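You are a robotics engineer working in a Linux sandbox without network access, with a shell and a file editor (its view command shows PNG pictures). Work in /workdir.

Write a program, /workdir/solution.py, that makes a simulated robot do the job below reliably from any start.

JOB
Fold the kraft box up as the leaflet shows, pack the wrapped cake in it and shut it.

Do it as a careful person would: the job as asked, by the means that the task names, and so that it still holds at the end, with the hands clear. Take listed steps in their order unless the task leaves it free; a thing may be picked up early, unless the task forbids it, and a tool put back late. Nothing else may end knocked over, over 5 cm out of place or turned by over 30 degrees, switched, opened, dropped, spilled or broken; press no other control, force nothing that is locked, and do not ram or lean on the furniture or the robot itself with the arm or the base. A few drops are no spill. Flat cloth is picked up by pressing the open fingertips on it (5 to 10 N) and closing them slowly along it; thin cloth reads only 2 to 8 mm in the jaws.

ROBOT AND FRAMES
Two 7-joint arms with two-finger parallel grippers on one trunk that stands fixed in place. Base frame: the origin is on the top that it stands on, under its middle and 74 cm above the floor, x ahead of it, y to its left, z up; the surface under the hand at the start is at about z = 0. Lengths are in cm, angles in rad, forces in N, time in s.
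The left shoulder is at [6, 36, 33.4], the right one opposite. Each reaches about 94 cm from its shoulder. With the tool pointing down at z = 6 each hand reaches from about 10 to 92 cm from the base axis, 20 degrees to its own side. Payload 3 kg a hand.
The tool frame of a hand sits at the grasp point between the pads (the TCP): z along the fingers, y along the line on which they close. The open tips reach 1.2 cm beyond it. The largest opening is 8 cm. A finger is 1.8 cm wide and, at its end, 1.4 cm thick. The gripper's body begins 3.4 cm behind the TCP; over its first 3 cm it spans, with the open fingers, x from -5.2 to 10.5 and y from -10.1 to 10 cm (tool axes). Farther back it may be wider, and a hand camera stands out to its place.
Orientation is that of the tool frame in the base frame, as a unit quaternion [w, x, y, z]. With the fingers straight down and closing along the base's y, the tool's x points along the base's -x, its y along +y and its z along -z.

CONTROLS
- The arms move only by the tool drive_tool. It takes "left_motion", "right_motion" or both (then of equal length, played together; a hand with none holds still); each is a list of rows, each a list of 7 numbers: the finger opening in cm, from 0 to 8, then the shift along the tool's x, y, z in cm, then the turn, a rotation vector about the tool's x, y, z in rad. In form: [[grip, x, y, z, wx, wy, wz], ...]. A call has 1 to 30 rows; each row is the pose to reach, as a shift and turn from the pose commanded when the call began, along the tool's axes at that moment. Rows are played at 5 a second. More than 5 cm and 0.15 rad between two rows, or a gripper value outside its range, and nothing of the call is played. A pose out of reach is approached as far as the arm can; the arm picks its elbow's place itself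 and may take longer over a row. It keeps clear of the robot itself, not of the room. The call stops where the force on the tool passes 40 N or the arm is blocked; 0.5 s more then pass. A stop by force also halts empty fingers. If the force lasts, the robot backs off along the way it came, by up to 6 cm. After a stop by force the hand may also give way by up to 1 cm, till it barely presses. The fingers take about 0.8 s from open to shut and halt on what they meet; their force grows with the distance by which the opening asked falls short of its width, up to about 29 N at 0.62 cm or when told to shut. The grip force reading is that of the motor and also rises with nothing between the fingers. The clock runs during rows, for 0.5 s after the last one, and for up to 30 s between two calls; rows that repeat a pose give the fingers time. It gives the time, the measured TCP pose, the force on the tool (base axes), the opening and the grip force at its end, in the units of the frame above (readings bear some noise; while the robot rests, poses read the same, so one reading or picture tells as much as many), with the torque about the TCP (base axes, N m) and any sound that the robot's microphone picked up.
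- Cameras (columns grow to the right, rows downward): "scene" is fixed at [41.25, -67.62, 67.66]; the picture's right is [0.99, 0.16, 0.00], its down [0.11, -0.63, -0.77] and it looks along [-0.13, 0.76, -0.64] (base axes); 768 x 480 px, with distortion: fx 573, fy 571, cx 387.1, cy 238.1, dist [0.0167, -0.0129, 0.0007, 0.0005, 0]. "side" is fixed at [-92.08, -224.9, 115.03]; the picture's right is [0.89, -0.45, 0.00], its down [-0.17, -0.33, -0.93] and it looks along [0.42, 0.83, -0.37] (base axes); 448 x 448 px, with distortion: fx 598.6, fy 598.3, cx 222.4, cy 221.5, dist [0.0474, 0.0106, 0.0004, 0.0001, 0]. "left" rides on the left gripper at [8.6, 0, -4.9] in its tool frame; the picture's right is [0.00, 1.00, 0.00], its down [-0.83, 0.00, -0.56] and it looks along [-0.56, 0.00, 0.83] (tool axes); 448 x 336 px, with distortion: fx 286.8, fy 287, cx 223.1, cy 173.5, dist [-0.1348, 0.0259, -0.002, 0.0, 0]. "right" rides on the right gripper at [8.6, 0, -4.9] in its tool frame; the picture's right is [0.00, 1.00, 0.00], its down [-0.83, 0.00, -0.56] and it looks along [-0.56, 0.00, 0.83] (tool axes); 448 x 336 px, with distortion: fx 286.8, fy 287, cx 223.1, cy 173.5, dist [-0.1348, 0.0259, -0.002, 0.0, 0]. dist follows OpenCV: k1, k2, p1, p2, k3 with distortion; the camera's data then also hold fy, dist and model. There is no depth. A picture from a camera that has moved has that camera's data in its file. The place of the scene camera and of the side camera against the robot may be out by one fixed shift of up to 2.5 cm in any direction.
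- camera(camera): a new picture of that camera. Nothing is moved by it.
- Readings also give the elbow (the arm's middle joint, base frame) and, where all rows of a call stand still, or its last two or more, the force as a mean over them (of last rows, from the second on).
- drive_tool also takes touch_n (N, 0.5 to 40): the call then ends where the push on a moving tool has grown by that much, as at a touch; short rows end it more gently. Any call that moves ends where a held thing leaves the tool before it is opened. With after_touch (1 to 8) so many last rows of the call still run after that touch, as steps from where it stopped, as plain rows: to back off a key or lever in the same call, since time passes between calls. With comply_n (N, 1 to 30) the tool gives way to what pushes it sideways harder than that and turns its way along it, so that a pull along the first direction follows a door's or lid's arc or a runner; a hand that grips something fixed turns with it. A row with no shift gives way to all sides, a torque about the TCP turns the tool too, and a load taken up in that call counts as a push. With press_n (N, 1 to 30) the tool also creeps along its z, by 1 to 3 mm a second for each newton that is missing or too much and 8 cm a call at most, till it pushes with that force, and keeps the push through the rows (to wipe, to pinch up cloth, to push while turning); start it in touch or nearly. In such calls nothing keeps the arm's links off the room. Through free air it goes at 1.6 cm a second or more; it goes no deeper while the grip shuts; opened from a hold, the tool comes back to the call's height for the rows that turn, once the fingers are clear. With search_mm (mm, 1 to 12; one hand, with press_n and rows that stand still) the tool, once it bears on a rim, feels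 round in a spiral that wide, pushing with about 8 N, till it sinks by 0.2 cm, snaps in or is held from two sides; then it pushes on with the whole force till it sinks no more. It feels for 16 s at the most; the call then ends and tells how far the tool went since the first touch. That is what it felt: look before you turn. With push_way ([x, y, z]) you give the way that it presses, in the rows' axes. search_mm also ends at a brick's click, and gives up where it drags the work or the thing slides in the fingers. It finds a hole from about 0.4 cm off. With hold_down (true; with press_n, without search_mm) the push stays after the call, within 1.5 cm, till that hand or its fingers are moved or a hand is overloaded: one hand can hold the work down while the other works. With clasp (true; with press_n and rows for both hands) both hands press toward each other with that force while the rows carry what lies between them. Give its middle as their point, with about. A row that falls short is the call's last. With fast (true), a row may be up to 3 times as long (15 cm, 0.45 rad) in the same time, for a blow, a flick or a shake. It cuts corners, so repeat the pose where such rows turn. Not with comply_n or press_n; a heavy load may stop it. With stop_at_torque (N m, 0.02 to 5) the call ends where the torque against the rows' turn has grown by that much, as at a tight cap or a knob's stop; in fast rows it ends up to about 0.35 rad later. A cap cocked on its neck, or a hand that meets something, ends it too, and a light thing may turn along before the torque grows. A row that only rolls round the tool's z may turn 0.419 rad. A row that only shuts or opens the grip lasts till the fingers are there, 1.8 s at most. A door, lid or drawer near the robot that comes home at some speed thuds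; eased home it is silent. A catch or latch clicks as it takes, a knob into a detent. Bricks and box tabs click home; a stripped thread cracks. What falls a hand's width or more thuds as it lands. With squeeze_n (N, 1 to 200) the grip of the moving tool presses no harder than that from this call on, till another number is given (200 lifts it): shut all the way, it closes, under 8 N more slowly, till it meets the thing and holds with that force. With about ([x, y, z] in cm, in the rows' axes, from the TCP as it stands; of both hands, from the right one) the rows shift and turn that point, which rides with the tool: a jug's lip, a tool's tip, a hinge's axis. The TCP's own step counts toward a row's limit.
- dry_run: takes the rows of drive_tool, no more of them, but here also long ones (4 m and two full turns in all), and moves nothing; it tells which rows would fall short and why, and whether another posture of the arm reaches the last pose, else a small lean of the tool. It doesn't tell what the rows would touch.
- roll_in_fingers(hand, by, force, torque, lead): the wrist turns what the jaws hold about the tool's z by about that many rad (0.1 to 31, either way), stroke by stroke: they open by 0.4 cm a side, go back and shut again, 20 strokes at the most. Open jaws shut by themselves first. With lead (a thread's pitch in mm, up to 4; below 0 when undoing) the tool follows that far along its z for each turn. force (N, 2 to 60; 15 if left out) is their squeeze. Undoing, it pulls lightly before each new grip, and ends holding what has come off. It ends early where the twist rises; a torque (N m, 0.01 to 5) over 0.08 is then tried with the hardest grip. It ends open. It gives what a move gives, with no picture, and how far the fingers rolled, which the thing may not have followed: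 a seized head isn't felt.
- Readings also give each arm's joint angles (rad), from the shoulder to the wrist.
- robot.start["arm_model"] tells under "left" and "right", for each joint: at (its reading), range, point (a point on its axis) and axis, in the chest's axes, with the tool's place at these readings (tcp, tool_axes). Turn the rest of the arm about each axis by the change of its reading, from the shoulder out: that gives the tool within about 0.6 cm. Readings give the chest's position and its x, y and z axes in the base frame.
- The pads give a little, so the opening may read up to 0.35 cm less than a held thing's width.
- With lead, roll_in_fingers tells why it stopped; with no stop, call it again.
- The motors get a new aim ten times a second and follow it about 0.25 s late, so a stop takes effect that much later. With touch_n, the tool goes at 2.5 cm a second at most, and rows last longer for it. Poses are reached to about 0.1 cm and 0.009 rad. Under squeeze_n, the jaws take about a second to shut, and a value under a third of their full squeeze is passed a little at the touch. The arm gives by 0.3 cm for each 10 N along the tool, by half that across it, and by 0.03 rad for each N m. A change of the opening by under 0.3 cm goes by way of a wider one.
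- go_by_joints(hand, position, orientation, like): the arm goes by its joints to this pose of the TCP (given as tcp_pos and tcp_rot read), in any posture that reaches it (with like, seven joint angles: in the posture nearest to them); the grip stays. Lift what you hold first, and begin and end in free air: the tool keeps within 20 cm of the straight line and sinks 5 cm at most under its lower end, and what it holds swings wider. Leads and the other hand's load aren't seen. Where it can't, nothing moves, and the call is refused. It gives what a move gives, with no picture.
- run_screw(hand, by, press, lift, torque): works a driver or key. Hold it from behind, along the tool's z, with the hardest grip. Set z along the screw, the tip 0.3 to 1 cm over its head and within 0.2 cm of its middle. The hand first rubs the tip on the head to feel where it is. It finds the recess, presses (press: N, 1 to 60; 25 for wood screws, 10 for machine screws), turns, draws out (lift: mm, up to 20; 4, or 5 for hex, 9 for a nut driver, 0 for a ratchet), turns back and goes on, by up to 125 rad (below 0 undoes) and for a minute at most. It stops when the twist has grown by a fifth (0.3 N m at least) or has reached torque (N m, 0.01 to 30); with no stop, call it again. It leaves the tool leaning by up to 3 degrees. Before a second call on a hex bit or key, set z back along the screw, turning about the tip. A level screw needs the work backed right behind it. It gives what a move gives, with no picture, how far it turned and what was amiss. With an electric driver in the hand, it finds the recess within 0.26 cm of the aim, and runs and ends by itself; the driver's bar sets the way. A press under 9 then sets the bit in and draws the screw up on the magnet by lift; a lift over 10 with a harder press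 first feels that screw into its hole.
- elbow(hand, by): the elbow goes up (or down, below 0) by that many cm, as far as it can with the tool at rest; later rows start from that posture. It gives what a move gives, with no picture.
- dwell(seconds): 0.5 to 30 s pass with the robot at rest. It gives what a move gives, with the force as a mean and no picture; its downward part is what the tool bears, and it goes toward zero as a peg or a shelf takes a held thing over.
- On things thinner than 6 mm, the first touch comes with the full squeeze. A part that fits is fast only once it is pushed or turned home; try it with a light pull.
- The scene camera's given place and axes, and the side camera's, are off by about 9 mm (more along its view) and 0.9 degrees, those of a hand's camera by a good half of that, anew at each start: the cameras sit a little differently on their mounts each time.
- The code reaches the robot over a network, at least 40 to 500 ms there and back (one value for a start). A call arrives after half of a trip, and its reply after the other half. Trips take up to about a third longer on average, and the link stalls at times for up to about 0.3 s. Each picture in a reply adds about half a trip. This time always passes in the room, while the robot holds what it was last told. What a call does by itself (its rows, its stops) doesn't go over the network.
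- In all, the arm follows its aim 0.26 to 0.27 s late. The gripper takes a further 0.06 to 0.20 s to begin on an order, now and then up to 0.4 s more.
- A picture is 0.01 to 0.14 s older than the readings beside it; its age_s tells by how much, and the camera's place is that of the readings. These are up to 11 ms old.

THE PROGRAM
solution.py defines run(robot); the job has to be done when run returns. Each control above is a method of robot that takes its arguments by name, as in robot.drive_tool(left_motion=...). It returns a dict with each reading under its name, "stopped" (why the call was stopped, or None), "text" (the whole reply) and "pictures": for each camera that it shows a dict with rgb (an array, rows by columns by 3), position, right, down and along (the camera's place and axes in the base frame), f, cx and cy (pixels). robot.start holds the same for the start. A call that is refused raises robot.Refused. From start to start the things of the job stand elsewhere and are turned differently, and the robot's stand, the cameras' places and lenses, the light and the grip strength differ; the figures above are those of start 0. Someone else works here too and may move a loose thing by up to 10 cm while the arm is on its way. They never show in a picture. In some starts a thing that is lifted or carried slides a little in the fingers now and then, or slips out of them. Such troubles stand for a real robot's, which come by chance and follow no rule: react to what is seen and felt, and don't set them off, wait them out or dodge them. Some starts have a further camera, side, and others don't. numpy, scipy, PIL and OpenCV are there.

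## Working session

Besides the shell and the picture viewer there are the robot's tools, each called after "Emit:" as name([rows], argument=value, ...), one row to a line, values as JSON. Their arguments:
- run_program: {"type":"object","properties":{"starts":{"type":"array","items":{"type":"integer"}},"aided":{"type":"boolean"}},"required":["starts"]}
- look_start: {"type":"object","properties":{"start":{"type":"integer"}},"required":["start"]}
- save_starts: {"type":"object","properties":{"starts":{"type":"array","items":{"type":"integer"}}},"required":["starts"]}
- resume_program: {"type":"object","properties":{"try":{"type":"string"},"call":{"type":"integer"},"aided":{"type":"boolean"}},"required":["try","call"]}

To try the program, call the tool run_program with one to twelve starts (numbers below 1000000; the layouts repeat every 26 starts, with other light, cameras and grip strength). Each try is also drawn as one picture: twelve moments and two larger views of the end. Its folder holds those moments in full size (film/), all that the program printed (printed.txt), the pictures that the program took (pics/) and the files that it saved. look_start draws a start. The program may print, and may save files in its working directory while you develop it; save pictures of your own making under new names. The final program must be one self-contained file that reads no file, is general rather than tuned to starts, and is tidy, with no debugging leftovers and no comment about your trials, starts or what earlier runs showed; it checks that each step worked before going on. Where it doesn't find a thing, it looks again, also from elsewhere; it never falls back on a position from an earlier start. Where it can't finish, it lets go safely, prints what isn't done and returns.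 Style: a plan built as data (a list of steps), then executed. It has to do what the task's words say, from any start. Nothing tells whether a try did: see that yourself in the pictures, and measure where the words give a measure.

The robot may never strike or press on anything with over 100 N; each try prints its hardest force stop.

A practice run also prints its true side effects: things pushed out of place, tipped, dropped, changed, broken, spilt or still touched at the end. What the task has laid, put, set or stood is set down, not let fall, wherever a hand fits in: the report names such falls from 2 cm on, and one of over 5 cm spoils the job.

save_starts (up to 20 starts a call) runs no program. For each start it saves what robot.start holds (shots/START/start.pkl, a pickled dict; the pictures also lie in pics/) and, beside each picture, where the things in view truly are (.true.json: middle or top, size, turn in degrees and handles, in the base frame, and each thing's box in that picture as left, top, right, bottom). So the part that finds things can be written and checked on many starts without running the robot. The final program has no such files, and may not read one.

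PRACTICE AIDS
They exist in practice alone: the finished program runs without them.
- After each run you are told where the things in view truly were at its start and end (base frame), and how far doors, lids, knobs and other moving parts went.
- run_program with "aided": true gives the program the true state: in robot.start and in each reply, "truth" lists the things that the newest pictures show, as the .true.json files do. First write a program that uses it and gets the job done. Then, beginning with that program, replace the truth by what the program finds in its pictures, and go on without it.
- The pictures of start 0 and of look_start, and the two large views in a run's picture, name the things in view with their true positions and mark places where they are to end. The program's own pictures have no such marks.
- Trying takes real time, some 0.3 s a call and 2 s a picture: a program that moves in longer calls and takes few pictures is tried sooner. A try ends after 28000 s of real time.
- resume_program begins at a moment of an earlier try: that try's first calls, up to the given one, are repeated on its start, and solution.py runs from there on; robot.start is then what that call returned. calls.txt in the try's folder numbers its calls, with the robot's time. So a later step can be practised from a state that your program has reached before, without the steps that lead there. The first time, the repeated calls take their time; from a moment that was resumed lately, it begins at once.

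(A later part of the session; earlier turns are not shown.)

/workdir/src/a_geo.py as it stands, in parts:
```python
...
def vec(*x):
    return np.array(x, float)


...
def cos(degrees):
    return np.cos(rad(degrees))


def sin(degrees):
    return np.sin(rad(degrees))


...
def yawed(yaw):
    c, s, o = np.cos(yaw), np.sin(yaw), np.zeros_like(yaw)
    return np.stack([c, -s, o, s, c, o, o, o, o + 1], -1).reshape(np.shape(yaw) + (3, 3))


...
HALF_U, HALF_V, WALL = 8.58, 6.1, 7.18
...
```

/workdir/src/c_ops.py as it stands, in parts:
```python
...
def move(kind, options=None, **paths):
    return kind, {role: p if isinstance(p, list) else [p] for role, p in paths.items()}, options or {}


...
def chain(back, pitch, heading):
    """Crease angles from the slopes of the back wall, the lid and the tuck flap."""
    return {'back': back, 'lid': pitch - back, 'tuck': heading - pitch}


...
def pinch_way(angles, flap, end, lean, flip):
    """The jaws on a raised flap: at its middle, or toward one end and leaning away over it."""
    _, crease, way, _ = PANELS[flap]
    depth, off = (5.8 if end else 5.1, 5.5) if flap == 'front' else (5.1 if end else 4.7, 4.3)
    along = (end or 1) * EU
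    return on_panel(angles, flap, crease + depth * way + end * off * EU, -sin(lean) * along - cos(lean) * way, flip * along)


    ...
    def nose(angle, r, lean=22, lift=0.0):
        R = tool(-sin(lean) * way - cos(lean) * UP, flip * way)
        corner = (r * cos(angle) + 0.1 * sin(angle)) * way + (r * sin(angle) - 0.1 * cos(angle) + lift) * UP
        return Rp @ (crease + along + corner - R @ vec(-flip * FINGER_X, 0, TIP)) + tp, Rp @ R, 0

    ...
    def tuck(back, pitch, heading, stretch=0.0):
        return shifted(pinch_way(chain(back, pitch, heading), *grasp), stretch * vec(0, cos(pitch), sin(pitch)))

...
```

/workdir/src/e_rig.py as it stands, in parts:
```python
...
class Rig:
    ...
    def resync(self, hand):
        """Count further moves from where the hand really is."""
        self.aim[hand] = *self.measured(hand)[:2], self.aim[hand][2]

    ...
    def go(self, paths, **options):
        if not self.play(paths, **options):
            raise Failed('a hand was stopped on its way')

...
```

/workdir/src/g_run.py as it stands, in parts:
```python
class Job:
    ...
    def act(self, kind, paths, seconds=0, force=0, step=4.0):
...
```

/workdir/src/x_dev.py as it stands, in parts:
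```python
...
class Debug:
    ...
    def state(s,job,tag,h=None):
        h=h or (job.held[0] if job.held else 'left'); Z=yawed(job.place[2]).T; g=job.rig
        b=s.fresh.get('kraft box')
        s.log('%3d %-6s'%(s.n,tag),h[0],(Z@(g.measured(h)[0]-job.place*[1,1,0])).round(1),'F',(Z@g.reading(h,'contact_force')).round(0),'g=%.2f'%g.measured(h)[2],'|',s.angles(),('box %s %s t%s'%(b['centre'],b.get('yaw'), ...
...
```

```bash
cd /workdir; cat src/c_ops.py
```

```text
# ---------------------------------------------------------------- the folds, as data
# A fold is a list of moves in the box frame. A move is (kind, paths, options); paths gives each of the
# roles 'work' and 'hold' its waypoints (position, axes, opening).

TIP, FINGER_X, FINGER_Y = 1.23, 0.9, 1.45
BOTH = 1, -1
PINCHES = {'front': [(0, 0, 1), (0, 0, -1), (1, 30, 1), (-1, 30, 1)],
           'tuck': [(0, 0, 1), (0, 0, -1), (1, 25, 1), (-1, 25, 1), (1, 25, -1), (-1, 25, -1)]}
PRESSES = [(u, v, yaw) for u, v in ((0, 0), (0, 19), (0, -9.5)) for yaw in (0, 90, 180, 270)]


def move(kind, options=None, **paths):
    return kind, {role: p if isinstance(p, list) else [p] for role, p in paths.items()}, options or {}


def pause(seconds):
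    return move('wait', dict(seconds=seconds))


def fold(moves, states, after, grasp=None, ground=()):
    """states: the crease angles that the card passes through; ground: points that need the table under them."""
    return dict(moves=moves, states=states, after=after, grasp=grasp,
                ground=np.array([(u, v, 0) for u, v in [*rect(-6, 6, -4, 4), *ground]], float))


def rest(angle):
    """The angle that a crease springs back to."""
    return round(0.62 * (angle - 10))


def shifted(way, by, opening=None):
    return way[0] + by, way[1], way[2] if opening is None else opening


def backed(way, by, opening=None):
    return shifted(way, -by * way[1][:, 2], opening)


def on_panel(angles, name, point, z, x, opening=0):
    """A waypoint that is fixed to a panel; point, z and x are given as the blank lies flat."""
    R, t = hinged(angles)[name]
    return R @ point + t, R @ tool(z, x), opening


def chain(back, pitch, heading):
    """Crease angles from the slopes of the back wall, the lid and the tuck flap."""
    return {'back': back, 'lid': pitch - back, 'tuck': heading - pitch}


def while_held(state, flap):
    if flap == 'front':
        return {'front': 90}
    return chain(90, 3, 68) if state.get('back', 0) > 30 else chain(0, 0, 68)


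def pinch_way(angles, flap, end, lean, flip):
    """The jaws on a raised flap: at its middle, or toward one end and leaning away over it."""
    _, crease, way, _ = PANELS[flap]
    depth, off = (5.8 if end else 5.1, 5.5) if flap == 'front' else (5.1 if end else 4.7, 4.3)
    along = (end or 1) * EU
    return on_panel(angles, flap, crease + depth * way + end * off * EU, -sin(lean) * along - cos(lean) * way, flip * along)


def press_way(u, v, yaw):
    """An edge of the shut fingers on the flat card."""
    R = tool(-UP, vec(cos(yaw), sin(yaw), 0)) @ turn(rad(15) * EU)
    return vec(u, v, CARD) - R @ vec(0, FINGER_Y, TIP), R, 0


def grasp_way(state, grasp):
    return press_way(*grasp) if grasp in PRESSES else pinch_way(while_held(state, grasp[0]), *grasp)


def hand_gap(way, points):
    """Gap between the body of a hand and raised points of the card."""
    centres, points = way[0] + HAND[2:, :3] @ way[1].T, points[points[:, 2] > 1]
    return (cKDTree(points).query(centres)[0] - HAND[2:, 3]).min()


def rolled(way, side, angle, pivot):
    """A waypoint that rides on the box as its one side is lifted about a line pivot cm toward the other."""
    R, at = turn(-side * rad(angle) * EV), -side * pivot * EU
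    return at + R @ (way[0] - at), R @ way[1], way[2]


def nose_on(angles, name, along, flip):
    """Gives the waypoints that put the side of the shut fingers behind a flap, r cm from its crease."""
    parent, crease, way, _ = PANELS[name]
    Rp, tp = hinged(angles)[parent]

    def nose(angle, r, lean=22, lift=0.0):
        R = tool(-sin(lean) * way - cos(lean) * UP, flip * way)
        corner = (r * cos(angle) + 0.1 * sin(angle)) * way + (r * sin(angle) - 0.1 * cos(angle) + lift) * UP
        return Rp @ (crease + along + corner - R @ vec(-flip * FINGER_X, 0, TIP)) + tp, Rp @ R, 0

    return nose


def leave(nose, angle):
    return move('go', work=[nose(a, 4.5) for a in np.linspace(angle - 20, angle / 2 - 15, 4)] + [nose(angle / 2 - 5, 11, 10)])


def lift_flap(state, name, along, flip, hold_turn, hold_flip, hold_lean):
    """Hold the blank down; catch the edge of a flap with the side of the fingers and push the flap upright."""
    _, crease, way, _ = PANELS[name]
    edge, goal = (WALL, 105) if name == 'front' else (TUCK, 112)
    if state.get(name, 0) > 35:
        return None
    nose, away = nose_on({}, name, along * EU, flip), yawed(rad(hold_turn)) @ -way
    R = tool(-sin(hold_lean) * away - cos(hold_lean) * UP, hold_flip * away)
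    stay = crease + along * EU - 11.2 * way + CARD * UP - R @ vec(hold_flip * FINGER_X, 0, TIP), R, 3
    catch = [move('enter', work=nose(0, edge + 1.5, lift=10))] if state.get(name, 0) > 10 else [
        move('enter', work=nose(0, edge + 0.6, 0, 7)),
        move('settle', work=[nose(0, edge + 0.5, 0, 0.6), nose(0, edge + 0.4, 0, 0.06)]),
        move('go', dict(step=0.3), work=nose(0, edge - 0.5, 0, 0.06)),
        move('go', work=[nose(a, edge - 0.5, 0, 0.06) for a in np.linspace(7, 42, 6)]),
        move('go', work=nose(0, edge + 1.5, 10, 5))]
    over = [nose(a, np.interp(a, [9, 50, 100], [edge - 0.6, edge - 2, 3.8])) for a in np.linspace(9, goal, 14)]
    moves = [move('enter', hold=shifted(stay, 7 * UP)), move('press', hold=stay), *catch,
             move('go', work=[nose(9, edge + 1.2), *over]), pause(4), leave(nose, goal), move('go', hold=shifted(stay, 8 * UP))]
    states = [{**state, name: a} for a in (0, 45, 90, goal)]
    if hand_gap(stay, card_points(*states[1:])) > 0.8:
        return fold(moves, states[:3], {name: rest(goal)}, ground=[(crease + k * way)[:2] for k in (3, -12)])


def raise_walls(state, pinch, along, flip):
    """Fold the front wall flat and hold the base by it; push the lid up to it by the tuck flap, so the back wall folds."""
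    grasp, nose = ('tuck', *pinch), nose_on({}, 'front', along * EU, flip)

    def tuck(back, pitch, heading, stretch=0.0):
        return shifted(pinch_way(chain(back, pitch, heading), *grasp), stretch * vec(0, cos(pitch), sin(pitch)))

    first = state['front'] - 25
    lift = [(a, a, 65 + a / 2, 0.25) for a in (8, 16, 27, 38, 49, 60)]
    lower = [(a, a, 55 + a / 2, 0.2) for a in (45, 30, 15, 8)] + [(16, 0, 58), (28, -8, 58), (45, -14, 60)]
    over = [(b, max(b - 136, -12), 62) for b in (60, 75, 90, 105, 120, 130, 138)]
    moves = [
        move('enter', work=nose(first, WALL + 1.2, lift=7)),
        move('go', work=[nose(first, WALL + 1.2), *(nose(a, 5) for a in np.linspace(first, 150, 12))]),
        move('bear', dict(force=22), work=[]),
        move('go', dict(step=2), hold=[tuck(*k) for k in lift]),
        pause(4),
        move('go', hold=[tuck(*k) for k in lower]),
        move('go', dict(step=1.5), hold=[tuck(*k) for k in over]),
        pause(5),
        move('go', hold=[tuck(b, 3, 68) for b in (120, 105, 90)]),
        move('lift', work=[]),
        leave(nose, 165)]
    after = {'front': 95, **chain(66, -11, 49), **{('front ear', s): -35 for s in BOTH}}
    states = [state, {**state, 'front': 90, **chain(60, 60, 95)}, {**state, **after}]
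    return fold(moves, states, after, grasp, ground=[(0, 12)])


def turn_ear(state, pinch, wall, s, flip):
    """Take an ear between the fingers from above and turn it well past square."""
    name, w = (wall + ' ear', s), 1 if wall == 'back' else -1
    now = state.get(name, 0)

    def fork(angle, opening=0, lift=0):
        point = vec(s * (EAR_U + 4.2), w * (HALF_V + 5.4 + lift), 0)
        return on_panel({wall: 89, name: angle}, name, point, -w * EV, flip * s * EU, opening)

    moves = [
        move('enter', work=fork(now, 5, 8)),
        move('go', work=fork(now, 5)),
        move('pinch', dict(force=10), work=fork(now)),
        move('go', work=[fork(a) for a in np.linspace(now, 140, 10)[1:]]),
        pause(5),
        move('go', work=[fork(a) for a in (125, 110, 95, 82)] + [fork(82, 2.5)] * 3 + [fork(82, 2.5, 6)])]
    if now < 65:
        return fold(moves, [{**state, **while_held(state, 'tuck')}], {name: 81}, ('tuck', *pinch))


def roll_side(state, pinch, s, flip):
    """Tip the box to get under a side's three panels, curl them over the ears and squeeze the inner wall home."""
    def at(u, z):
        return vec(s * u, 0, z)

    def inner(outer, heading, r):
        mid = (outer + heading) / 2
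        return at(HALF_U + WALL * cos(outer) + TOP * cos(mid) + r * cos(heading) + 0.1 * sin(heading),
                  0.1 + WALL * sin(outer) + TOP * sin(mid) + r * sin(heading) - 0.1 * cos(heading))

    def jaws(point, across, lean, opening):
        """The waypoint that has the point of the fingertips' line that is across cm outward of their middle here."""
        z, y = at(-sin(lean), -cos(lean)), at(cos(lean), -sin(lean))
        return point - TIP * z - across * y, tool(z, -flip * EV), opening

    def vee(outer, heading, r, height):
        a, b = inner(outer, heading, r), at(HALF_U + height * cos(outer) + 0.1, 0.1 + height * sin(outer))
        return jaws((a + b) / 2, 0, np.degrees(np.arctan2(a[2] - b[2], s * (b[0] - a[0]))), norm(b - a))

    grasp = ('tuck', *pinch)
    stay = pinch_way(chain(90, 22, 75), *grasp)
    lifts = [(8, jaws(at(21, 3.5), 4, 30, 8)), (4, jaws(at(20.6, 5), 4, 30, 8)), (0, jaws(inner(24, 42, 5.2), 4, 28, 8))]
    curl = [jaws(inner(o, h, 5), g / 2, 25, g) for o, h, g in ((36, 62, 8), (48, 84, 7), (60, 108, 6), (72, 132, 5), (82, 155, 4))]
    again = [jaws(inner(o, h, 5), -3.5 - FINGER_Y, 40, 7) for o, h in ((45, 85), (58, 110), (68, 132))]
    squeeze = [vee(*k) for k in ((76, 152, 4.5, 5.7), (85, 180, 4.3, 5), (89, 210, 4.3, 4), (90, 240, 4.3, 3.3), (90, 258, 4.3, 3.1))]
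    home = jaws(at(HALF_U - TOP / 2, 3.1), 0, 0, 0)
    moves = [
        move('go', hold=[stay, rolled(stay, s, 10, 11)]),
        move('enter', work=jaws(at(26.5, 9), 4, 30, 8)),
        move('settle', work=jaws(at(24.5, 4.5), 4, 30, 8)),
        move('go', dict(step=1.5), work=[jaws(at(23, 1.6), 4, 30, 8), jaws(at(21.1, 1.6), 4, 30, 8)]),
        move('go', dict(step=1.5), work=[w for _, w in lifts], hold=[rolled(stay, s, a, 11) for a, _ in lifts]),
        *[move('go', dict(step=1.5), work=w) for w in curl],
        pause(2),
        move('go', work=[curl[-2], curl[-3], jaws(at(17, 11), 3.5, 25, 7), jaws(at(19, 16), 3.5, 30, 7),
                         jaws(at(20, 15), -5, 35, 7), jaws(at(19, 10), -5, 40, 7)]),
        *[move('go', dict(step=1.5), work=w) for w in again],
        *[move('go', dict(step=1), work=w) for w in squeeze],
        move('pinch', dict(force=200), work=home),
        move('go', work=[shifted(home, 0, 3), shifted(home, 0, 3), shifted(home, 9 * UP, 3)]),
        move('go', hold=grasp_way(state, grasp))]
    held = {**state, **while_held(state, 'tuck')}
    shut = {'back': 88, **{(name, s): 90 for name in ('outer', 'top', 'inner', 'front ear', 'back ear')}}
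    if state.get(('outer', s), 0) < 80:
        return fold(moves, [held, {**held, ('outer', s): 10}, {**held, ('outer', s): 40, ('top', s): 15}], shut, grasp)


def fold_wing(state, pinch, s, flip):
    """Hold the lid out level by the tuck flap, and push a wing up and well over."""
    held, name = {**state, **while_held(state, 'tuck')}, ('wing', s)
    nose = nose_on(held, name, 19.5 * EV, flip)
    over = [nose(a, np.interp(a, [0, 90], [5, 3.8]), np.interp(a, [30, 90], [45, 25])) for a in np.linspace(-22, 157, 16)]
    moves = [move('enter', work=nose(0, WING + 2.5, 45, 5)), move('go', work=[nose(-15, WING + 1.5, 45), *over]),
             pause(5), leave(nose, 157)]
    if state.get(name, 0) < 85:
        return fold(moves, [held, {**held, name: 90}], {name: 92}, ('tuck', *pinch))


def variants(build, state, *choices):
    return [dict(job, choice=c) for c in product(*choices) if (job := build(state, *c))]
```

```bash
cd /workdir; cat src/d_plan.py src/e_rig.py
```

```text
# ---------------------------------------------------------------- where and how to work

AMPLE = 2.2


def park_way(hand):
    return vec(32, 48 * SIDE[hand], 36), tool(-UP, -EU), 8


def grasps_in(state):
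    """The ways to hold the box: by an upright flap, else by pressing on it."""
    return [(flap, *way) for flap, ways in PINCHES.items() if state.get(flap, 0) > 35 for way in ways] or PRESSES


def key_frames(moves, first):
    """The pairs of hand poses that a fold passes through, the most different first; a parked hand is left out."""
    now, frames = dict(first), []
    for _, paths, _ in moves:
        for ways in zip(*paths.values()):
            now.update(zip(paths, ways))
            frames.append(dict(now))
    marks = np.array([[np.r_[f[r][0], 12 * f[r][1].ravel()] if r in f else np.full(12, 99.0) for r in ('work', 'hold')]
                      for f in frames])
    chosen, far = [], norm(marks - marks[0], axis=-1).max(-1) % 200 + 1e3
    while far.max() > 2.5:
        chosen.append(far.argmax())
        far = np.minimum(far, norm(marks - marks[chosen[-1]], axis=-1).max(-1))
    return [frames[i] for i in chosen]


class Room:
    """What stands about on the table, and how much room that leaves to the card and the arms (cm)."""

    def __init__(self, tray, cake, leaflet, edges):
        self.tray, self.cake, self.leaflet, self.edges = tray, cake, leaflet, edges
        self.parked = {h: posture(h, *park_way(h)[:2])[2] for h in SIDE}

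    def things_gap(self, P):
        d = np.minimum(block_gap(P, self.tray, TRAY), 66 - P[..., 0])
        if self.cake is not None:
            d = np.minimum(d, block_gap(P, self.cake, CAKE))
        if self.leaflet is not None:
            d = np.minimum(d, block_gap(P, self.leaflet, LEAFLET, sloped=True))
        return d

    def on_table(self, places, points):
        x = placed(places, points)[..., 0]
        return np.minimum(x.min(-1) - self.edges[0], self.edges[1] - x.max(-1))

    def card_room(self, places, points):
        room = np.empty(len(places))
        for i in range(0, len(places), 2000):
            P = placed(places[i:i + 2000], points)
            room[i:i + 2000] = np.minimum(self.things_gap(P).min(-1) - 0.5,
                                          body_gap(P[:, points[:, 2] > 0.5]).min(-1, initial=99) - 1)
        return room

    def arm_room(self, hand, p, R):
        q, spare, S = posture(hand, p, R)
        gap = (np.minimum(body_gap(S, SIDE[hand]), self.things_gap(S)) - RADII)[..., :-2].min(-1)
        return np.minimum(spare, gap), S, q

    def frame_room(self, places, ways):
        """Room for hands whose waypoints are given in the box frame; a hand without one is parked."""
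        room, spheres = np.full(len(places), np.inf), dict(self.parked)
        for hand, (p, R, _) in ways.items():
            mine, spheres[hand], _ = self.arm_room(hand, *posed(places, p, R))
            room = np.minimum(room, mine)
        live = room > -1
        left, right = (S[live] if S.ndim == 3 else S for S in spheres.values())
        room[live] = np.minimum(room[live], arm_gap(left, right) - 1)
        return room

    def fold_room(self, places, room, job, worker, least, state):
        """Room for a fold at each place; room is what the card alone has there."""
        hands = {'work': worker, 'hold': OTHER[worker]}
        room = np.minimum(room, self.on_table(places, job['ground']))
        for frame in key_frames(job['moves'], {'hold': grasp_way(state, job['grasp'])} if job['grasp'] else {}):
            live = np.flatnonzero(room > least)
            if len(live):
                ways = {hands[role]: way for role, way in frame.items()}
                room[live] = np.minimum(room[live], self.frame_room(places[live], ways))
        return room


def shortfall(room):
    return np.maximum(AMPLE - room, 0) ** 2


class Routes:
    """The cheapest ways to slide the card from its place to any other, with changes of grasp."""

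    def __init__(self, room, place, state, held):
        self.room, self.place, self.state, self.flat = room, place, state, grasps_in(state) == PRESSES
        self.points = card_points(state)
        self.grasps = list(product(SIDE, grasps_in(state)))
        self.least = min(0.3, self.card_room(place[None])[0] - 0.7)
        steps = np.arange(-4, 41, 2.0) + place[0] % 2, np.arange(-31, 31, 2.0) + (place[1] + 1) % 2
        grid = np.stack(np.meshgrid(*steps, place[2] + rad(np.arange(0, 10 if self.flat else 360, 10)), indexing='ij'), -1)
        self.places = grid.reshape(-1, 3)
        self.start = np.argmin(norm(self.places - place, axis=1))
        self.places[self.start] = place
        n, card = len(self.places), self.card_room(self.places)
        live = np.flatnonzero(card > self.least)
        index = np.arange(n).reshape(grid.shape[:3])
        a = np.r_[index[1:].ravel(), index[:, 1:].ravel(), index.ravel()]
        b = np.r_[index[:-1].ravel(), index[:, :-1].ravel(), np.roll(index, 1, 2).ravel()]
        rows, columns, costs = [], [], []
        for k, grasp in enumerate(self.grasps, 1):
            arm = np.full(n, -np.inf)
            arm[live] = self.grasp_room(self.places[live], grasp)
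            good, cost = arm > 0.3, 0.2 + 0.1 * shortfall(np.maximum(np.minimum(arm, card), -5))
            link, takes = good[a] & good[b], np.flatnonzero(good)
            rows += [k * n + a[link], takes]
            columns += [k * n + b[link], k * n + takes]
            costs += [(cost[a] + cost[b])[link] / 2, 3 + 5 * cost[takes]]
        graph = sparse.csr_matrix((np.concatenate(costs), (np.concatenate(rows), np.concatenate(columns))),
                                  shape=(n * (len(self.grasps) + 1),) * 2)
        first = self.start + (n * (1 + self.grasps.index(held)) if held in self.grasps else 0)
        cost, self.before = dijkstra(graph, False, first, return_predecessors=True)
        self.cost = cost.reshape(-1, n)

    def card_room(self, places):
        ground = np.pad(rect(-3, 3, -3, 9 if self.flat else 3), ((0, 0), (0, 1)))
        return np.minimum(self.room.card_room(places, self.points), self.room.on_table(places, ground))

    def grasp_room(self, places, grasp):
        way = grasp_way(self.state, grasp[1])
        room = self.room.frame_room(places, {grasp[0]: way})
        return np.minimum(room, self.room.on_table(places, way[0][None]) - 4) if self.flat else room

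    def layer(self, grasp):
        return 1 + self.grasps.index(grasp) if grasp else 0

    def legs(self, goal, grasp):
        """The way to a place as a list of (grasp, places), with needless corners cut."""
        n, nodes = len(self.places), [self.layer(grasp) * len(self.places) + goal]
        while self.before[nodes[-1]] >= 0:
            nodes.append(self.before[nodes[-1]])
        return [(self.grasps[k - 1], self.straightened(self.grasps[k - 1], self.places[[i % n for i in run]]))
                for k, run in groupby(nodes[::-1], lambda i: i // n) if k]

    def straightened(self, grasp, places):
        def room(P):
            return np.minimum(self.card_room(P), self.grasp_room(P, grasp))

        places[:, 2] = np.unwrap(places[:, 2])
        had, path, i = np.minimum(room(places), AMPLE), [places[:1]], 0
        while i < len(places) - 1:
            for j in range(len(places) - 1, i, -1):
                line = np.linspace(places[i], places[j], 2 + int(norm((places[j] - places[i]) * [1, 1, 16]) / 1.5))[1:]
                if j == i + 1 or room(line).min() > had[i:j + 1].min() - 0.2:
                    break
            path.append(line)
            i = j
        return np.concatenate(path)


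def choose(routes, jobs, reluctance=1):
    """The variant of a fold, the working hand and the place that leave most room for least sliding about."""
    best, room, cards = (np.inf,), routes.room, {}
    for job, worker in product(jobs, SIDE):
        grasp = (OTHER[worker], job['grasp']) if job['grasp'] else None
        travel = reluctance * routes.cost[routes.layer(grasp)]
        live = np.flatnonzero(travel < best[0])
        key = repr(job['states'])
        if key not in cards:
            cards[key] = room.card_room(routes.places, card_points(*job['states']))
        spare = room.fold_room(routes.places[live], cards[key][live], job, worker, -0.5, routes.state)
        cost = np.where(spare > -0.5, travel[live] + 6 * shortfall(spare), np.inf)
        if len(live) and cost.min() < best[0]:
            i = cost.argmin()
            best = cost[i], job, worker, grasp, live[i], spare[i]
    if len(best) == 1:
        raise Failed('there is no place with room for it')
    _, job, worker, grasp, goal, spare = best
    return job, worker, routes.legs(goal, grasp), routes.places[goal], spare


# ---------------------------------------------------------------- driving the robot

class Rig:
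    """The robot's controls, with absolute waypoints in the base frame."""

    def __init__(self, robot):
        self.robot, self.last = robot, robot.start
        self.aim = {hand: self.measured(hand) for hand in SIDE}

    def call(self, control, **arguments):
        reply = getattr(self.robot, control)(**arguments)
        if 'left_tcp_pos' in reply:
            self.last = reply
        DEBUG.reply(reply)
        return reply

    def reading(self, hand, name):
        return np.array(self.last[f'{hand}_{name}'], float)

    def measured(self, hand):
        R = Rotation.from_quat(np.roll(self.reading(hand, 'tcp_rot'), -1)).as_matrix()
        return self.reading(hand, 'tcp_pos'), R, float(np.clip(self.reading(hand, 'gripper_width'), 0, 8))

    def resync(self, hand):
        """Count further moves from where the hand really is."""
        self.aim[hand] = *self.measured(hand)[:2], self.aim[hand][2]

    def play(self, paths, step=4.0, **options):
        """Move hands through waypoints; tells whether they came to the end."""
        rows, at = {hand: [] for hand in paths}, {hand: self.aim[hand] for hand in paths}
        for ways in zip(*paths.values()):
            to = dict(zip(paths, ways))
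            turns = {h: rotvec(at[h][1].T @ to[h][1]) for h in paths}
            n = max(1, *(int(np.ceil(max(norm(to[h][0] - at[h][0]) / step, norm(turns[h]) / 0.14) - 1e-6)) for h in paths))
            for h in paths:
                (p, R, g), (q, _, G) = at[h], to[h]
                rows[h] += [(p + (q - p) * k, R @ turn(turns[h] * k), g + (G - g) * k) for k in np.arange(1, n + 1) / n]
            at = to
        for i in range(0, max(map(len, rows.values())), 30):
            motions = {}
            for h in paths:
                p0, R0, _ = self.aim[h]
                motions[h + '_motion'] = [np.r_[np.clip(g, 0, 8), R0.T @ (p - p0), rotvec(R0.T @ R)].tolist()
                                          for p, R, g in rows[h][i:i + 30]]
            reply = self.call('drive_tool', **motions, **options)
            self.aim.update({h: rows[h][i:i + 30][-1] for h in paths})
            if reply['stopped'] or 'out of reach' in reply['text']:
                for h in paths:
                    self.resync(h)
                return False
        return True

    def go(self, paths, **options):
        if not self.play(paths, **options):
            raise Failed('a hand was stopped on its way')

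    def settle(self, hand, way):
        """Reach a waypoint in free air as exactly as the readings allow."""
        for _ in range(3):
            self.resync(hand)
            self.go({hand: [way, way]})
            miss = abs(self.measured(hand)[0] - way[0])
            if miss.max() < 0.05 and miss[2] < 0.025:
                break
        self.resync(hand)

    def jump(self, hand, q):
        """Go to a posture by the joints; if that is refused, lead the tool along the same way."""
        now = self.reading(hand, 'joint angles')
        p, R = forward(hand, np.linspace(now, q, 3 + int(norm(q - now) / 0.2))[1:])
        try:
            reply = self.call('go_by_joints', hand=hand, position=p[-1].tolist(), like=q.tolist(),
                              orientation=np.roll(Rotation.from_matrix(R[-1]).as_quat(), 1).tolist())
        except self.robot.Refused as e:
            DEBUG.log('   jump refused', str(e)[:150])
            return self.go({hand: [(*pose, self.aim[hand][2]) for pose in zip(p, R)]})
        self.resync(hand)
        if reply['stopped']:
            raise Failed('an arm was stopped on its way')
```

```bash
cd /workdir; cat src/g_run.py src/x_dev.py t_a.py mk2.py show.sh last.sh feas.py feas2.py
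```

```text
class Job:
    """The state of the work: the box's place and creases, and which hand holds it how."""

    def __init__(self, robot):
        self.rig = Rig(robot)
        self.state, self.held = {}, None
        self.room = self.place = None
        self.random = np.random.default_rng(0)

    def world(self, way, place=None):
        return *posed(self.place if place is None else place, *way[:2]), way[2]

    # ---- free moves

    def path_room(self, hand, corners):
        """Room along straight runs in joint space."""
        q = np.concatenate([np.linspace(a, b, 3 + int(norm(b - a) / 0.12)) for a, b in zip(corners, corners[1:])])
        p, R = forward(hand, q)
        _, _, S = posture(hand, p, R)
        other = posture(OTHER[hand], *self.rig.measured(OTHER[hand])[:2])[2]
        card = cKDTree(placed(self.place, card_points(self.state))).query(S)[0]
        gap = np.minimum.reduce([body_gap(S, SIDE[hand]), self.room.things_gap(S), card - 0.5, S[..., 2]]) - RADII
        return np.minimum(gap[:, :-2].min(-1), arm_gap(S, other))

    def travel(self, hand, way):
        """Bring a free hand to a waypoint in the base frame, clear of everything."""
        start, goal = self.rig.measured(hand), way
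        q0, q1 = self.rig.reading(hand, 'joint angles'), posture(hand, *goal[:2])[0]

        def stop(p, R):
            q, spare, _ = posture(hand, p, R)
            return [(p, R, q)] if spare > 0 else None

        def detour():
            share = self.random.random()
            p, R = forward(hand, (q0 + share * (q1 - q0))[None] * [1, 1, 0, 1, 1, 1, 1])
            return stop(p[0] + self.random.normal(0, 7, 3) + 9 * UP, R[0])

        rise, drop = (stop(p + 8 * UP - 5 * R[:, 2], R) for p, R, _ in (start, goal))
        options = [[], rise, drop, rise and drop and rise + drop]
        options += [detour() for _ in range(20)] + [(rise or []) + (detour() or []) + (drop or []) for _ in range(40)]
        best = -np.inf, None
        for stops in (o for o in options if o is not None):
            room = self.path_room(hand, [q0, *(s[2] for s in stops), q1])
            score = room.min() - min(2.5, room[0], room[-1])
            if score > best[0]:
                best = score, stops
            if score > -0.3:
                break
        DEBUG.log('   travel', hand, 'stops', len(best[1]), 'score %.1f' % best[0])
        for q in [*(s[2] for s in best[1]), q1]:
            self.rig.jump(hand, q)
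        if abs(self.rig.aim[hand][2] - way[2]) > 0.01:
            self.rig.go({hand: [way]})

    def park(self, hand):
        way = park_way(hand)
        if norm(self.rig.measured(hand)[0] - way[0]) > 1:
            self.travel(hand, (*way[:2], self.rig.aim[hand][2]))

    # ---- holding and sliding the box

    def press(self, hand, way, force, stay=True):
        self.rig.go({hand: [shifted(way, 0.7 * UP)]})
        self.rig.resync(hand)
        self.rig.play({hand: [shifted(way, -0.4 * UP)]}, step=0.2, touch_n=4)
        self.bear(hand, force, stay, 1)

    def bear(self, hand, force, stay=True, rows=8):
        down = (self.rig.aim[hand][1].T @ -UP).tolist()
        self.rig.play({hand: [self.rig.aim[hand]] * rows}, press_n=force, push_way=down, hold_down=stay)
        self.rig.resync(hand)

    def pinch_path(self, grasp):
        """The waypoints from a free flap to the flap as it is held; the first has the jaws at a slant that they can take."""
        flap, held = grasp[0], while_held(self.state, grasp[0])
        free = {name: self.state.get(name, 0) for name in held}
        slope = sum(free.values())
        near = {**free, flap: free[flap] + np.clip(slope, 62, 105) - slope}
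        path = [pinch_way({n: near[n] + k * (held[n] - near[n]) for n in held}, *grasp) for k in np.linspace(0, 1, 5)]
        return [self.world(way) for way in [(pinch_way(free, *grasp)[0], *path[0][1:]), *path]]

    def take(self, hand, grasp):
        if grasp in PRESSES:
            way = self.world(press_way(*grasp))
            self.travel(hand, shifted(way, 7 * UP))
            self.press(hand, way, 7, stay=False)
        else:
            first, *path = self.pinch_path(grasp)
            self.travel(hand, backed(first, 7, 5))
            self.rig.go({hand: [shifted(first, 0, 5)]})
            self.rig.go({hand: [first]}, squeeze_n=4)
            DEBUG.state(self, 'take1', hand)
            self.rig.go({hand: path}, step=1)
            self.rig.settle(hand, path[-1])
            self.rig.go({hand: path[-1:]}, squeeze_n=200)
            DEBUG.state(self, 'take3', hand)
        self.held = hand, grasp

    def release(self):
        if self.held:
            (hand, grasp), self.held = self.held, None
            if grasp not in PRESSES:
                path = self.pinch_path(grasp)[:0:-1]
                self.rig.go({hand: path + [shifted(path[-1], 0, 4)] * 3})
            self.rig.go({hand: [backed(self.rig.aim[hand], 8)]})

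    def slide(self, legs):
        for (hand, grasp), places in legs:
            if self.held != (hand, grasp):
                self.release()
                self.park(OTHER[hand])
                self.find_box()
                self.take(hand, grasp)
            if len(places) > 1:
                self.park(OTHER[hand])
                p, R, opening = self.rig.aim[hand]
                Z = yawed(self.place[2]).T
                way = Z @ (p - self.place * [1, 1, 0]), Z @ R, opening
                if grasp in PRESSES:
                    path = [self.world(way, self.place + 1.15 * (place - self.place)) for place in places[1:]]
                    self.rig.go({hand: path}, step=0.8, press_n=7, push_way=(R.T @ -UP).tolist())
                    self.rig.resync(hand)
                else:
                    self.rig.go({hand: [self.world(way, place) for place in places[1:]]})
                self.place = places[-1]
            DEBUG.state(self, 'slid')
            if grasp in PRESSES:
                self.release()
                return

    # ---- folds

    def perform(self, build, *choices):
        for n in range(5):
            self.find_box()
            jobs = variants(build, self.state, *choices)
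            job, worker, legs, _, spare = choose(Routes(self.room, self.place, self.state, self.held), jobs, 1 + 3 * n)
            DEBUG.log('==', build.__name__, worker, job['choice'], 'spare %.1f' % spare,
                      [(g, (p[-1] * [1, 1, 57.3]).round()) for g, p in legs])
            self.slide(legs)
            if not job['grasp']:
                self.release()
            if not any(len(places) > 1 for _, places in legs):
                break
        if not job['grasp']:
            for hand in SIDE:
                self.park(hand)
        hands = {'work': worker, 'hold': OTHER[worker]}
        for kind, paths, options in job['moves']:
            paths = {hands[role]: [self.world(way) for way in path] for role, path in paths.items()}
            self.act(kind, paths, **options)
            DEBUG.state(self, kind, next(iter(paths), worker))
        self.state = {**self.state, **job['after']}
        DEBUG.look(self)

    def act(self, kind, paths, seconds=0, force=0, step=4.0):
        hand, path = next(iter(paths.items()), (None, None))
        if kind == 'enter':
            self.travel(hand, path[0])
            DEBUG.look(self, hand)
        elif kind == 'go':
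            self.rig.go(paths, step=step)
        elif kind == 'settle':
            for way in path:
                self.rig.settle(hand, way)
        elif kind == 'press':
            self.press(hand, path[0], 27)
        elif kind == 'bear':
            self.bear(hand, force or 27)
        elif kind == 'lift':
            self.rig.go({hand: [shifted(self.rig.aim[hand], 2.5 * UP)] * 2})
            self.rig.resync(hand)
        elif kind == 'pinch':
            self.rig.go({hand: [shifted(path[0], 0, self.rig.aim[hand][2])]}, step=1)
            self.rig.go(paths, squeeze_n=force)
        elif kind == 'wait':
            self.rig.call('dwell', seconds=seconds)


TUCK_HOLDS = PINCHES['tuck']
PLAN = [
    *[(lift_flap, ('tuck', 'front'), (-4, 0, 4), BOTH, (0, 50, -50), BOTH, (10, 25))] * 2,
    (raise_walls, TUCK_HOLDS, (-3.5, 3.5), BOTH),
    *[(turn_ear, TUCK_HOLDS, ('front', 'back'), BOTH, BOTH)] * 4,
    *[(roll_side, TUCK_HOLDS, BOTH, BOTH)] * 2,
    *[(fold_wing, TUCK_HOLDS, BOTH, BOTH)] * 2]


import builtins, pickle
SHORT={'front wall':'F','back wall':'B','left front ear':'lfe','right front ear':'rfe','left back ear':'lbe','right back ear':'rbe','left outer wall':'lo','left wall top':'lt','left inner wall':'li','right outer wall':'ro','right wall top':'rt','right inner wall':'ri','lid':'L','left lid wing':'lw','right lid wing':'rw','tuck flap':'T'}
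class Debug:
    def __init__(s): s.f=None; s.T={}; s.fresh={}; s.n=0; s.pics=True
    def log(s,*a):
        if s.f is None: s.f=open('log.txt','w')
        builtins.print(*a,file=s.f,flush=True)
    def reply(s,r,count=1):
        s.n+=count
        tr=r.get('truth') or []
        s.fresh={x['name']:x for x in (tr['things'] if isinstance(tr,dict) else tr)}; s.T.update(s.fresh)
        for l in r.get('text','').split('\n'):
            if l and 'as much as was asked' not in l and not l.startswith(('left_','right_','chest','time_s','right joints','left joints','truth','picture','stops so','hardest press','taken')): s.log('   !!',l[:200])
    def angles(s): return ' '.join('%s=%.0f'%(SHORT[n[10:]],x['now']) for n,x in sorted(s.fresh.items()) if n[10:] in SHORT and abs(x['now'])>0.7)
    def state(s,job,tag,h=None):
        h=h or (job.held[0] if job.held else 'left'); Z=yawed(job.place[2]).T; g=job.rig
        b=s.fresh.get('kraft box')
        s.log('%3d %-6s'%(s.n,tag),h[0],(Z@(g.measured(h)[0]-job.place*[1,1,0])).round(1),'F',(Z@g.reading(h,'contact_force')).round(0),'g=%.2f'%g.measured(h)[2],'|',s.angles(),('box %s %s t%s'%(b['centre'],b.get('yaw'),b.get('tilt')) if b else ''),'t=%.0f'%g.last['time_s'],'q3',*['%.2f'%g.reading(k,'joint angles')[2] for k in SIDE],'gap %.1f'%arm_gap(*[posture(k,*g.measured(k)[:2])[2] for k in SIDE]))
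    def look(s,job,h=None):
        if s.pics:
            for c in ([h] if h else ['scene']): job.rig.call('camera',camera=c)
            if not h: s.log('  ALL',' '.join('%s=%.0f'%(SHORT[n[10:]],x['now']) for n,x in sorted(s.T.items()) if n[10:] in SHORT and abs(x['now'])>0.7))
DEBUG=Debug()
def true_place(T):
    t=T['kraft box']; c=vec(*t['centre'][:2],0); yaw=rad(t['yaw']); best=0
    for n,at in (('lid',None),('tuck flap',None),('back wall',(0,HALF_V)),('front wall',(0,-HALF_V))):
        x=T.get('kraft box '+n)
        if x and at is None and abs(x['pivot'][2]-0.1)<0.06 and n in [k[10:] for k in DEBUG.fresh]:
            d=vec(*x['pivot'])-c
            if norm(d)>best: best=norm(d); y2=np.arctan2(d[1],d[0])-np.pi/2
    if best and abs(wrap(y2-yaw))<0.02: yaw=y2
    return c+yaw*UP
NAME={'F':'front','B':'back','L':'lid','T':'tuck',**{a+b:(n,s) for a,s in (('l',-1),('r',1)) for b,n in (('fe','front ear'),('be','back ear'),('w','wing'),('o','outer'),('t','top'),('i','inner'))}}
def truth_find_box(self):
    for n,x in DEBUG.T.items():
        if n[10:] in SHORT and not self.held:
            k=NAME[SHORT[n[10:]]]
            if abs(x['now'])>4 or k in self.state: self.state[k]=round(x['now'])
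    if self.held and self.state: return
    for c in ('scene','side','left','right'):
        if 'kraft box' in DEBUG.fresh: break
        try: self.rig.call('camera',camera=c)
        except self.rig.robot.Refused: pass
    if 'kraft box' in DEBUG.fresh:
        p=true_place(DEBUG.T); DEBUG.log('   find_box',(p*[1,1,57.3]).round(1),None if self.place is None else (self.place*[1,1,57.3]).round(1)); self.place=p
    else: DEBUG.log('   find_box: not in view')
def truth_room(job):
    T=DEBUG.T; pl=lambda t:vec(t['centre'][0],t['centre'][1],rad(t['yaw'])); b=pl(T['kraft box']); c=pl(T['wrapped cake'])
    if abs(wrap(b[2]+np.pi/2))<1.2: return Room(c,c,pl(T['box leaflet']),(-6,70))
    return Room(c,c,vec(b[0]-44,b[1],rad(90)),(-42,35 if b[0]>18 else 29 if b[0]<10 else 31))
import base64
Job.find_box=truth_find_box
def run(robot):
    DEBUG.reply(robot.start,0); job=Job(robot); first=0
    if CK:
        job.place,job.state,job.held,job.rig.aim,room=pickle.loads(base64.b64decode(CK[0])); DEBUG.n,first=CK[1:]
        job.room=Room.__new__(Room); job.room.__dict__.update(room)
        DEBUG.state(job,'resume')
    else: job.room=truth_room(job); job.find_box()
    try:
        for k,step in list(enumerate(PLAN))[first:]:
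            job.perform(*step)
            pickle.dump((job.place,job.state,job.held,job.rig.aim,job.room.__dict__),open('ck_%d.pkl'%DEBUG.n,'wb'))
            DEBUG.log('CK',DEBUG.n,'next',k+1)
    except Failed as e: DEBUG.log('FAILED',e); DEBUG.look(job)
import sys,glob,base64
# mk2.py main.py [checkpoint.pkl [first step]]
s=''.join(open(f).read() for f in sorted(glob.glob('src/[a-x]_*.py')))+'\n'
a=sys.argv[2:]
s+='CK=%r\n'%((base64.b64encode(open(a[0],'rb').read()).decode(),int(a[0].split('ck_')[1][:-4]),int(a[1])) if a else None,)
s+=open(sys.argv[1]).read()
open('solution.py','w').write(s); compile(s,'solution.py','exec')
#!/bin/bash
# compact log of the newest run: show.sh [sed range]
./last.sh 230 | grep -v 'travel\|find_box\|enter\|settle\|take2\|take3\| wait ' | sed 's/ q3.*//; s/ t=[0-9]*//; s/ 0.1\]/]/; s/ t0$//; s/  */ /g; s/\([0-9]\)\.\([] ]\)/\1\2/g' | python3 -c "
import sys,re
last={};box=None
for l in sys.stdin:
    l=l.rstrip()
    if '|' in l:
        a,b=l.split('|',1); bx=b[b.index('box'):] if 'box' in b else box
        d=dict(re.findall(r'(\w+)=(-?\d+)',b)); ch=' '.join(k+'='+v for k,v in d.items() if abs(int(v)-int(last.get(k,0)))>1)
        for k,v in d.items():
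            if abs(int(v)-int(last.get(k,0)))>1: last[k]=v
        l=a+'| '+ch+(' '+bx if bx!=box else ''); box=bx
    print(l)
" | sed -n "${1:-1,200}p"
#!/bin/bash
# prints the logs of the newest run
n=$(ls runs | sed 's/_.*//' | sort -n | tail -1); for d in runs/${n}_*; do echo "== $d"; sed 's/np.float64(\([-0-9.]*\))/\1/g' $d/log.txt | cut -c1-${1:-190}; tail -n 8 $d/printed.txt | cut -c1-200; done
import sys,time,pickle
exec(''.join(open(f'src/{f}.py').read() for f in('a_geo','b_arm','c_ops','d_plan')))
s=open('src/g_run.py').read(); exec(s[s.index('TUCK_HOLDS ='):])
L=pickle.load(open('lay.pkl','rb'))
def pl(t): return vec(t[0][0],t[0][1],rad(t[2]))
def room_of(s):
    l=L[s]; b=pl(l['kraft box']); c=pl(l['wrapped cake'])
    if 'box leaflet' in l: lf=pl(l['box leaflet']); e=(-6,70)
    else: lf=vec(b[0]-44,b[1],rad(90)); e=(-42,{10:29,8:35,15:35,20:35}.get(s,31))
    return Room(c,c,lf,e),b
if __name__=='__main__':
  N=int(sys.argv[1])
  for s in map(int,sys.argv[2:]):
    room,place=room_of(s); state={}; held=None; print('==',s,place[:2],np.degrees(place[2]).round())
    for b,*ch in PLAN[:N]:
        t=time.time(); r=Routes(room,place,state,held); t1=time.time(); jobs=variants(b,state,*ch); name=b.__name__
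        try: job,w,legs,place,spare=choose(r,jobs)
        except Failed: print(name,'NONE',np.isfinite(r.cost[0]).sum()); job=jobs[0]; state={**state,**job['after']}; held=None; continue
        print('%-10s %-5s %s spare %.1f'%(name,w,np.r_[place[:2],np.degrees(wrap(place[2]))].round(),spare),job['choice'],[(g[0][0]+str(g[1][0])[0],*g[1][1:],len(p)) for g,p in legs],'%.0f+%.0fs'%(t1-t,time.time()-t1),flush=True)
        state={**state,**job['after']}; held=(OTHER[w],job['grasp']) if job['grasp'] else None
# feas2.py ck first : offline chain from a checkpoint
from feas import *
place,state,held,aim,rd=pickle.load(open(sys.argv[1],'rb')); room=Room.__new__(Room); room.__dict__.update(rd)
for b,*ch in PLAN[int(sys.argv[2]):]:
    t=time.time(); r=Routes(room,place,state,held); jobs=variants(b,state,*ch); name=b.__name__
    try: job,w,legs,place,spare=choose(r,jobs)
    except Failed: print(name,'NONE'); job=jobs[0]; state={**state,**job['after']}; held=None; continue
    print('%-10s %-5s %s spare %.1f'%(name,w,np.r_[place[:2],np.degrees(wrap(place[2]))].round(),spare),job['choice'],[(g[0][0],g[1][1:],len(p)) for g,p in legs],'%.0fs'%(time.time()-t),flush=True)
    state={**state,**job['after']}; held=(OTHER[w],job['grasp']) if job['grasp'] else None
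```

View /workdir/start0/pics/000_scene.png

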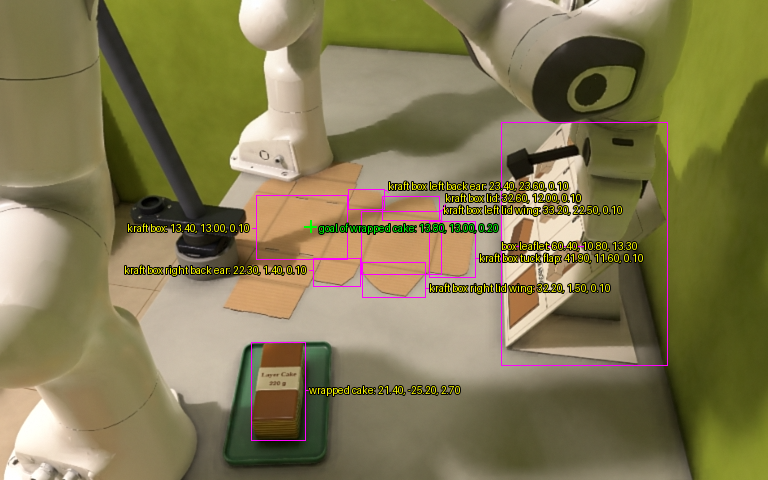

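```bash
cd /workdir; tail -n 22 runs/041_start13/log.txt | cut -c1-220; ls runs/041_start13; sed -n 1,5p runs/041_start13/calls.txt; tail -n 12 runs/041_start13/calls.txt | cut -c1-200
```

```text
 67 go     r [  3.9 -16.    6. ] F [ 0. -0.  0.] g=0.00 | F=14 box [34.2, 14.8, 0.1] 7.0 t0 t=140 q3 0.01 0.28 gap 13.4
 68 go     r [ 3.9 -6.5  4.6] F [ 2. -2.  1.] g=0.00 | F=104 box [34.2, 14.8, 0.1] 7.0 t0 t=144 q3 0.01 0.51 gap 5.6
 69 wait   r [ 3.9 -6.5  4.6] F [-1. -2.  0.] g=0.00 | F=104 box [34.2, 14.8, 0.1] 7.0 t0 t=149 q3 0.01 0.51 gap 5.6
 70 go     r [  3.8 -14.8   9.1] F [-0.  0.  1.] g=0.00 | F=58 box [34.2, 14.8, 0.1] 7.0 t0 t=151 q3 0.01 0.27 gap 11.5
 71 go     l [3.9 4.8 8.8] F [ 1.  1. -1.] g=2.98 | F=58 box [34.2, 14.8, 0.1] 7.0 t0 t=152 q3 0.03 0.26 gap 11.9
  ALL F=58 T=62
CK 72 next 2
   find_box [34.2 14.8  6.9] [34.2 14.7  6.8]
== raise_walls right ((1, 25, -1), 3.5, 1) spare 2.3 [(('left', ('tuck', 1, 25, -1)), array([34., 15.,  7.]))]
   travel right stops 1 score 1.2
   find_box [34.2 14.8  6.9] [34.2 14.8  6.9]
   travel left stops 1 score 0.2
 79 take1  l [ 4.2 27.8  4.7] F [0. 0. 0.] g=0.16 | F=58 T=62 box [34.2, 14.9, 0.1] 7.0 t0 t=170 q3 0.02 -0.00 gap 58.0
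 83 take3  l [ 4.3 27.2  4.8] F [1. 1. 6.] g=0.17 | F=58 T=67 box [34.4, 14.7, 0.1] 7.0 t0 t=175 q3 0.02 -0.00 gap 57.7
 83 slid   l [ 4.3 27.2  4.8] F [1. 1. 6.] g=0.17 | F=58 T=67 box [34.4, 14.7, 0.1] 7.0 t0 t=175 q3 0.02 -0.00 gap 57.7
   travel right stops 0 score 1.7
 85 enter  r [  3.5 -14.5  12.4] F [-0. -0. -0.] g=0.00 | F=58 T=67 box [34.4, 14.7, 0.1] 7.0 t0 t=178 q3 0.02 0.08 gap 31.5
 86 go     r [ 3.5 -3.4  3.6] F [ -1. -12.   4.] g=0.00 | F=145 lfe=-5 rfe=-5 T=69 box [34.4, 15.2, 0.1] 7.0 t0 t=182 q3 0.02 0.12 gap 20.0
 87 bear   r [ 3.5 -2.9  3. ] F [-4. -3. 19.] g=0.00 | F=154 lfe=-26 rfe=-26 T=70 box [34.4, 15.2, 0.1] 7.0 t0 t=184 q3 0.02 0.16 gap 19.7
   !! stopped in row 15 (right hand): the force on the tool passed its limit at 40 N (the readings are from after the stop); the commanded pose is now the measured one
FAILED a hand was stopped on its way
  ALL B=45 F=158 lfe=-53 L=9 rfe=-53 T=38
calls.txt
ck_33.pkl
ck_72.pkl
film
film.png
log.txt
pics
printed.txt
solution.py
1 7.2 s go_by_joints
2 11.5 s go_by_joints
3 12.9 s go_by_joints
4 14.2 s drive_tool
5 15.2 s drive_tool
78 166.9 s drive_tool
79 170.5 s drive_tool
80 172.1 s drive_tool
81 173.1 s drive_tool
82 174.1 s drive_tool
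83 175.4 s drive_tool
84 178.2 s go_by_joints
85 178.3 s camera
86 181.7 s drive_tool
87 183.9 s drive_tool
88 187.6 s drive_tool
89 187.7 s camera
```

```bash
cd /workdir; python3 - <<'E'
import re
s=open('src/c_ops.py').read()
old=s[s.index("    def tuck(back, pitch, heading, stretch=0.0):"):s.index("        move('go', dict(step=1.5), hold=[tuck(*k) for k in over]),")]
new='''    def tuck(back, pitch, heading):
        return pinch_way(chain(back, pitch, heading), *grasp)

    first = state['front'] - 25
    taut = [(a, a, 62 + a / 2) for a in (5, 12, 22, 32, 42, 52, 60, 60, 60, 60, 60, 60, 60, 48, 36, 24, 14, 8, 8)]
    over = [(28, -8, 58), (45, -14, 60)] + [(b, max(b - 136, -12), 62) for b in (60, 75, 90, 105, 120, 130, 138)]
    moves = [
        move('enter', work=nose(first, WALL + 1.2, lift=7)),
        move('go', work=[nose(first, WALL + 1.2), *(nose(a, 5) for a in np.linspace(first, 150, 12))]),
        move('bear', dict(force=18), work=[]),
        move('pull', dict(way=vec(0, cos(30), sin(30))), hold=[tuck(*k) for k in taut]),
'''
s=s.replace(old,new)
open('src/c_ops.py','w').write(s)
s=open('src/g_run.py').read()
s=s.replace("def act(self, kind, paths, seconds=0, force=0, step=4.0):","def act(self, kind, paths, seconds=0, force=0, step=4.0, way=None):")
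s=s.replace("""        elif kind == 'lift':
""","""        elif kind == 'pull':
            self.rig.go(paths, step=4.9, press_n=4, push_way=(self.rig.aim[hand][1].T @ yawed(self.place[2]) @ way).tolist())
            self.rig.resync(hand)
        elif kind == 'lift':
""")
open('src/g_run.py','w').write(s)
E
python3 mk2.py t_a.py runs/041_start13/ck_72.pkl 2; echo ok
```

```text
ok
```

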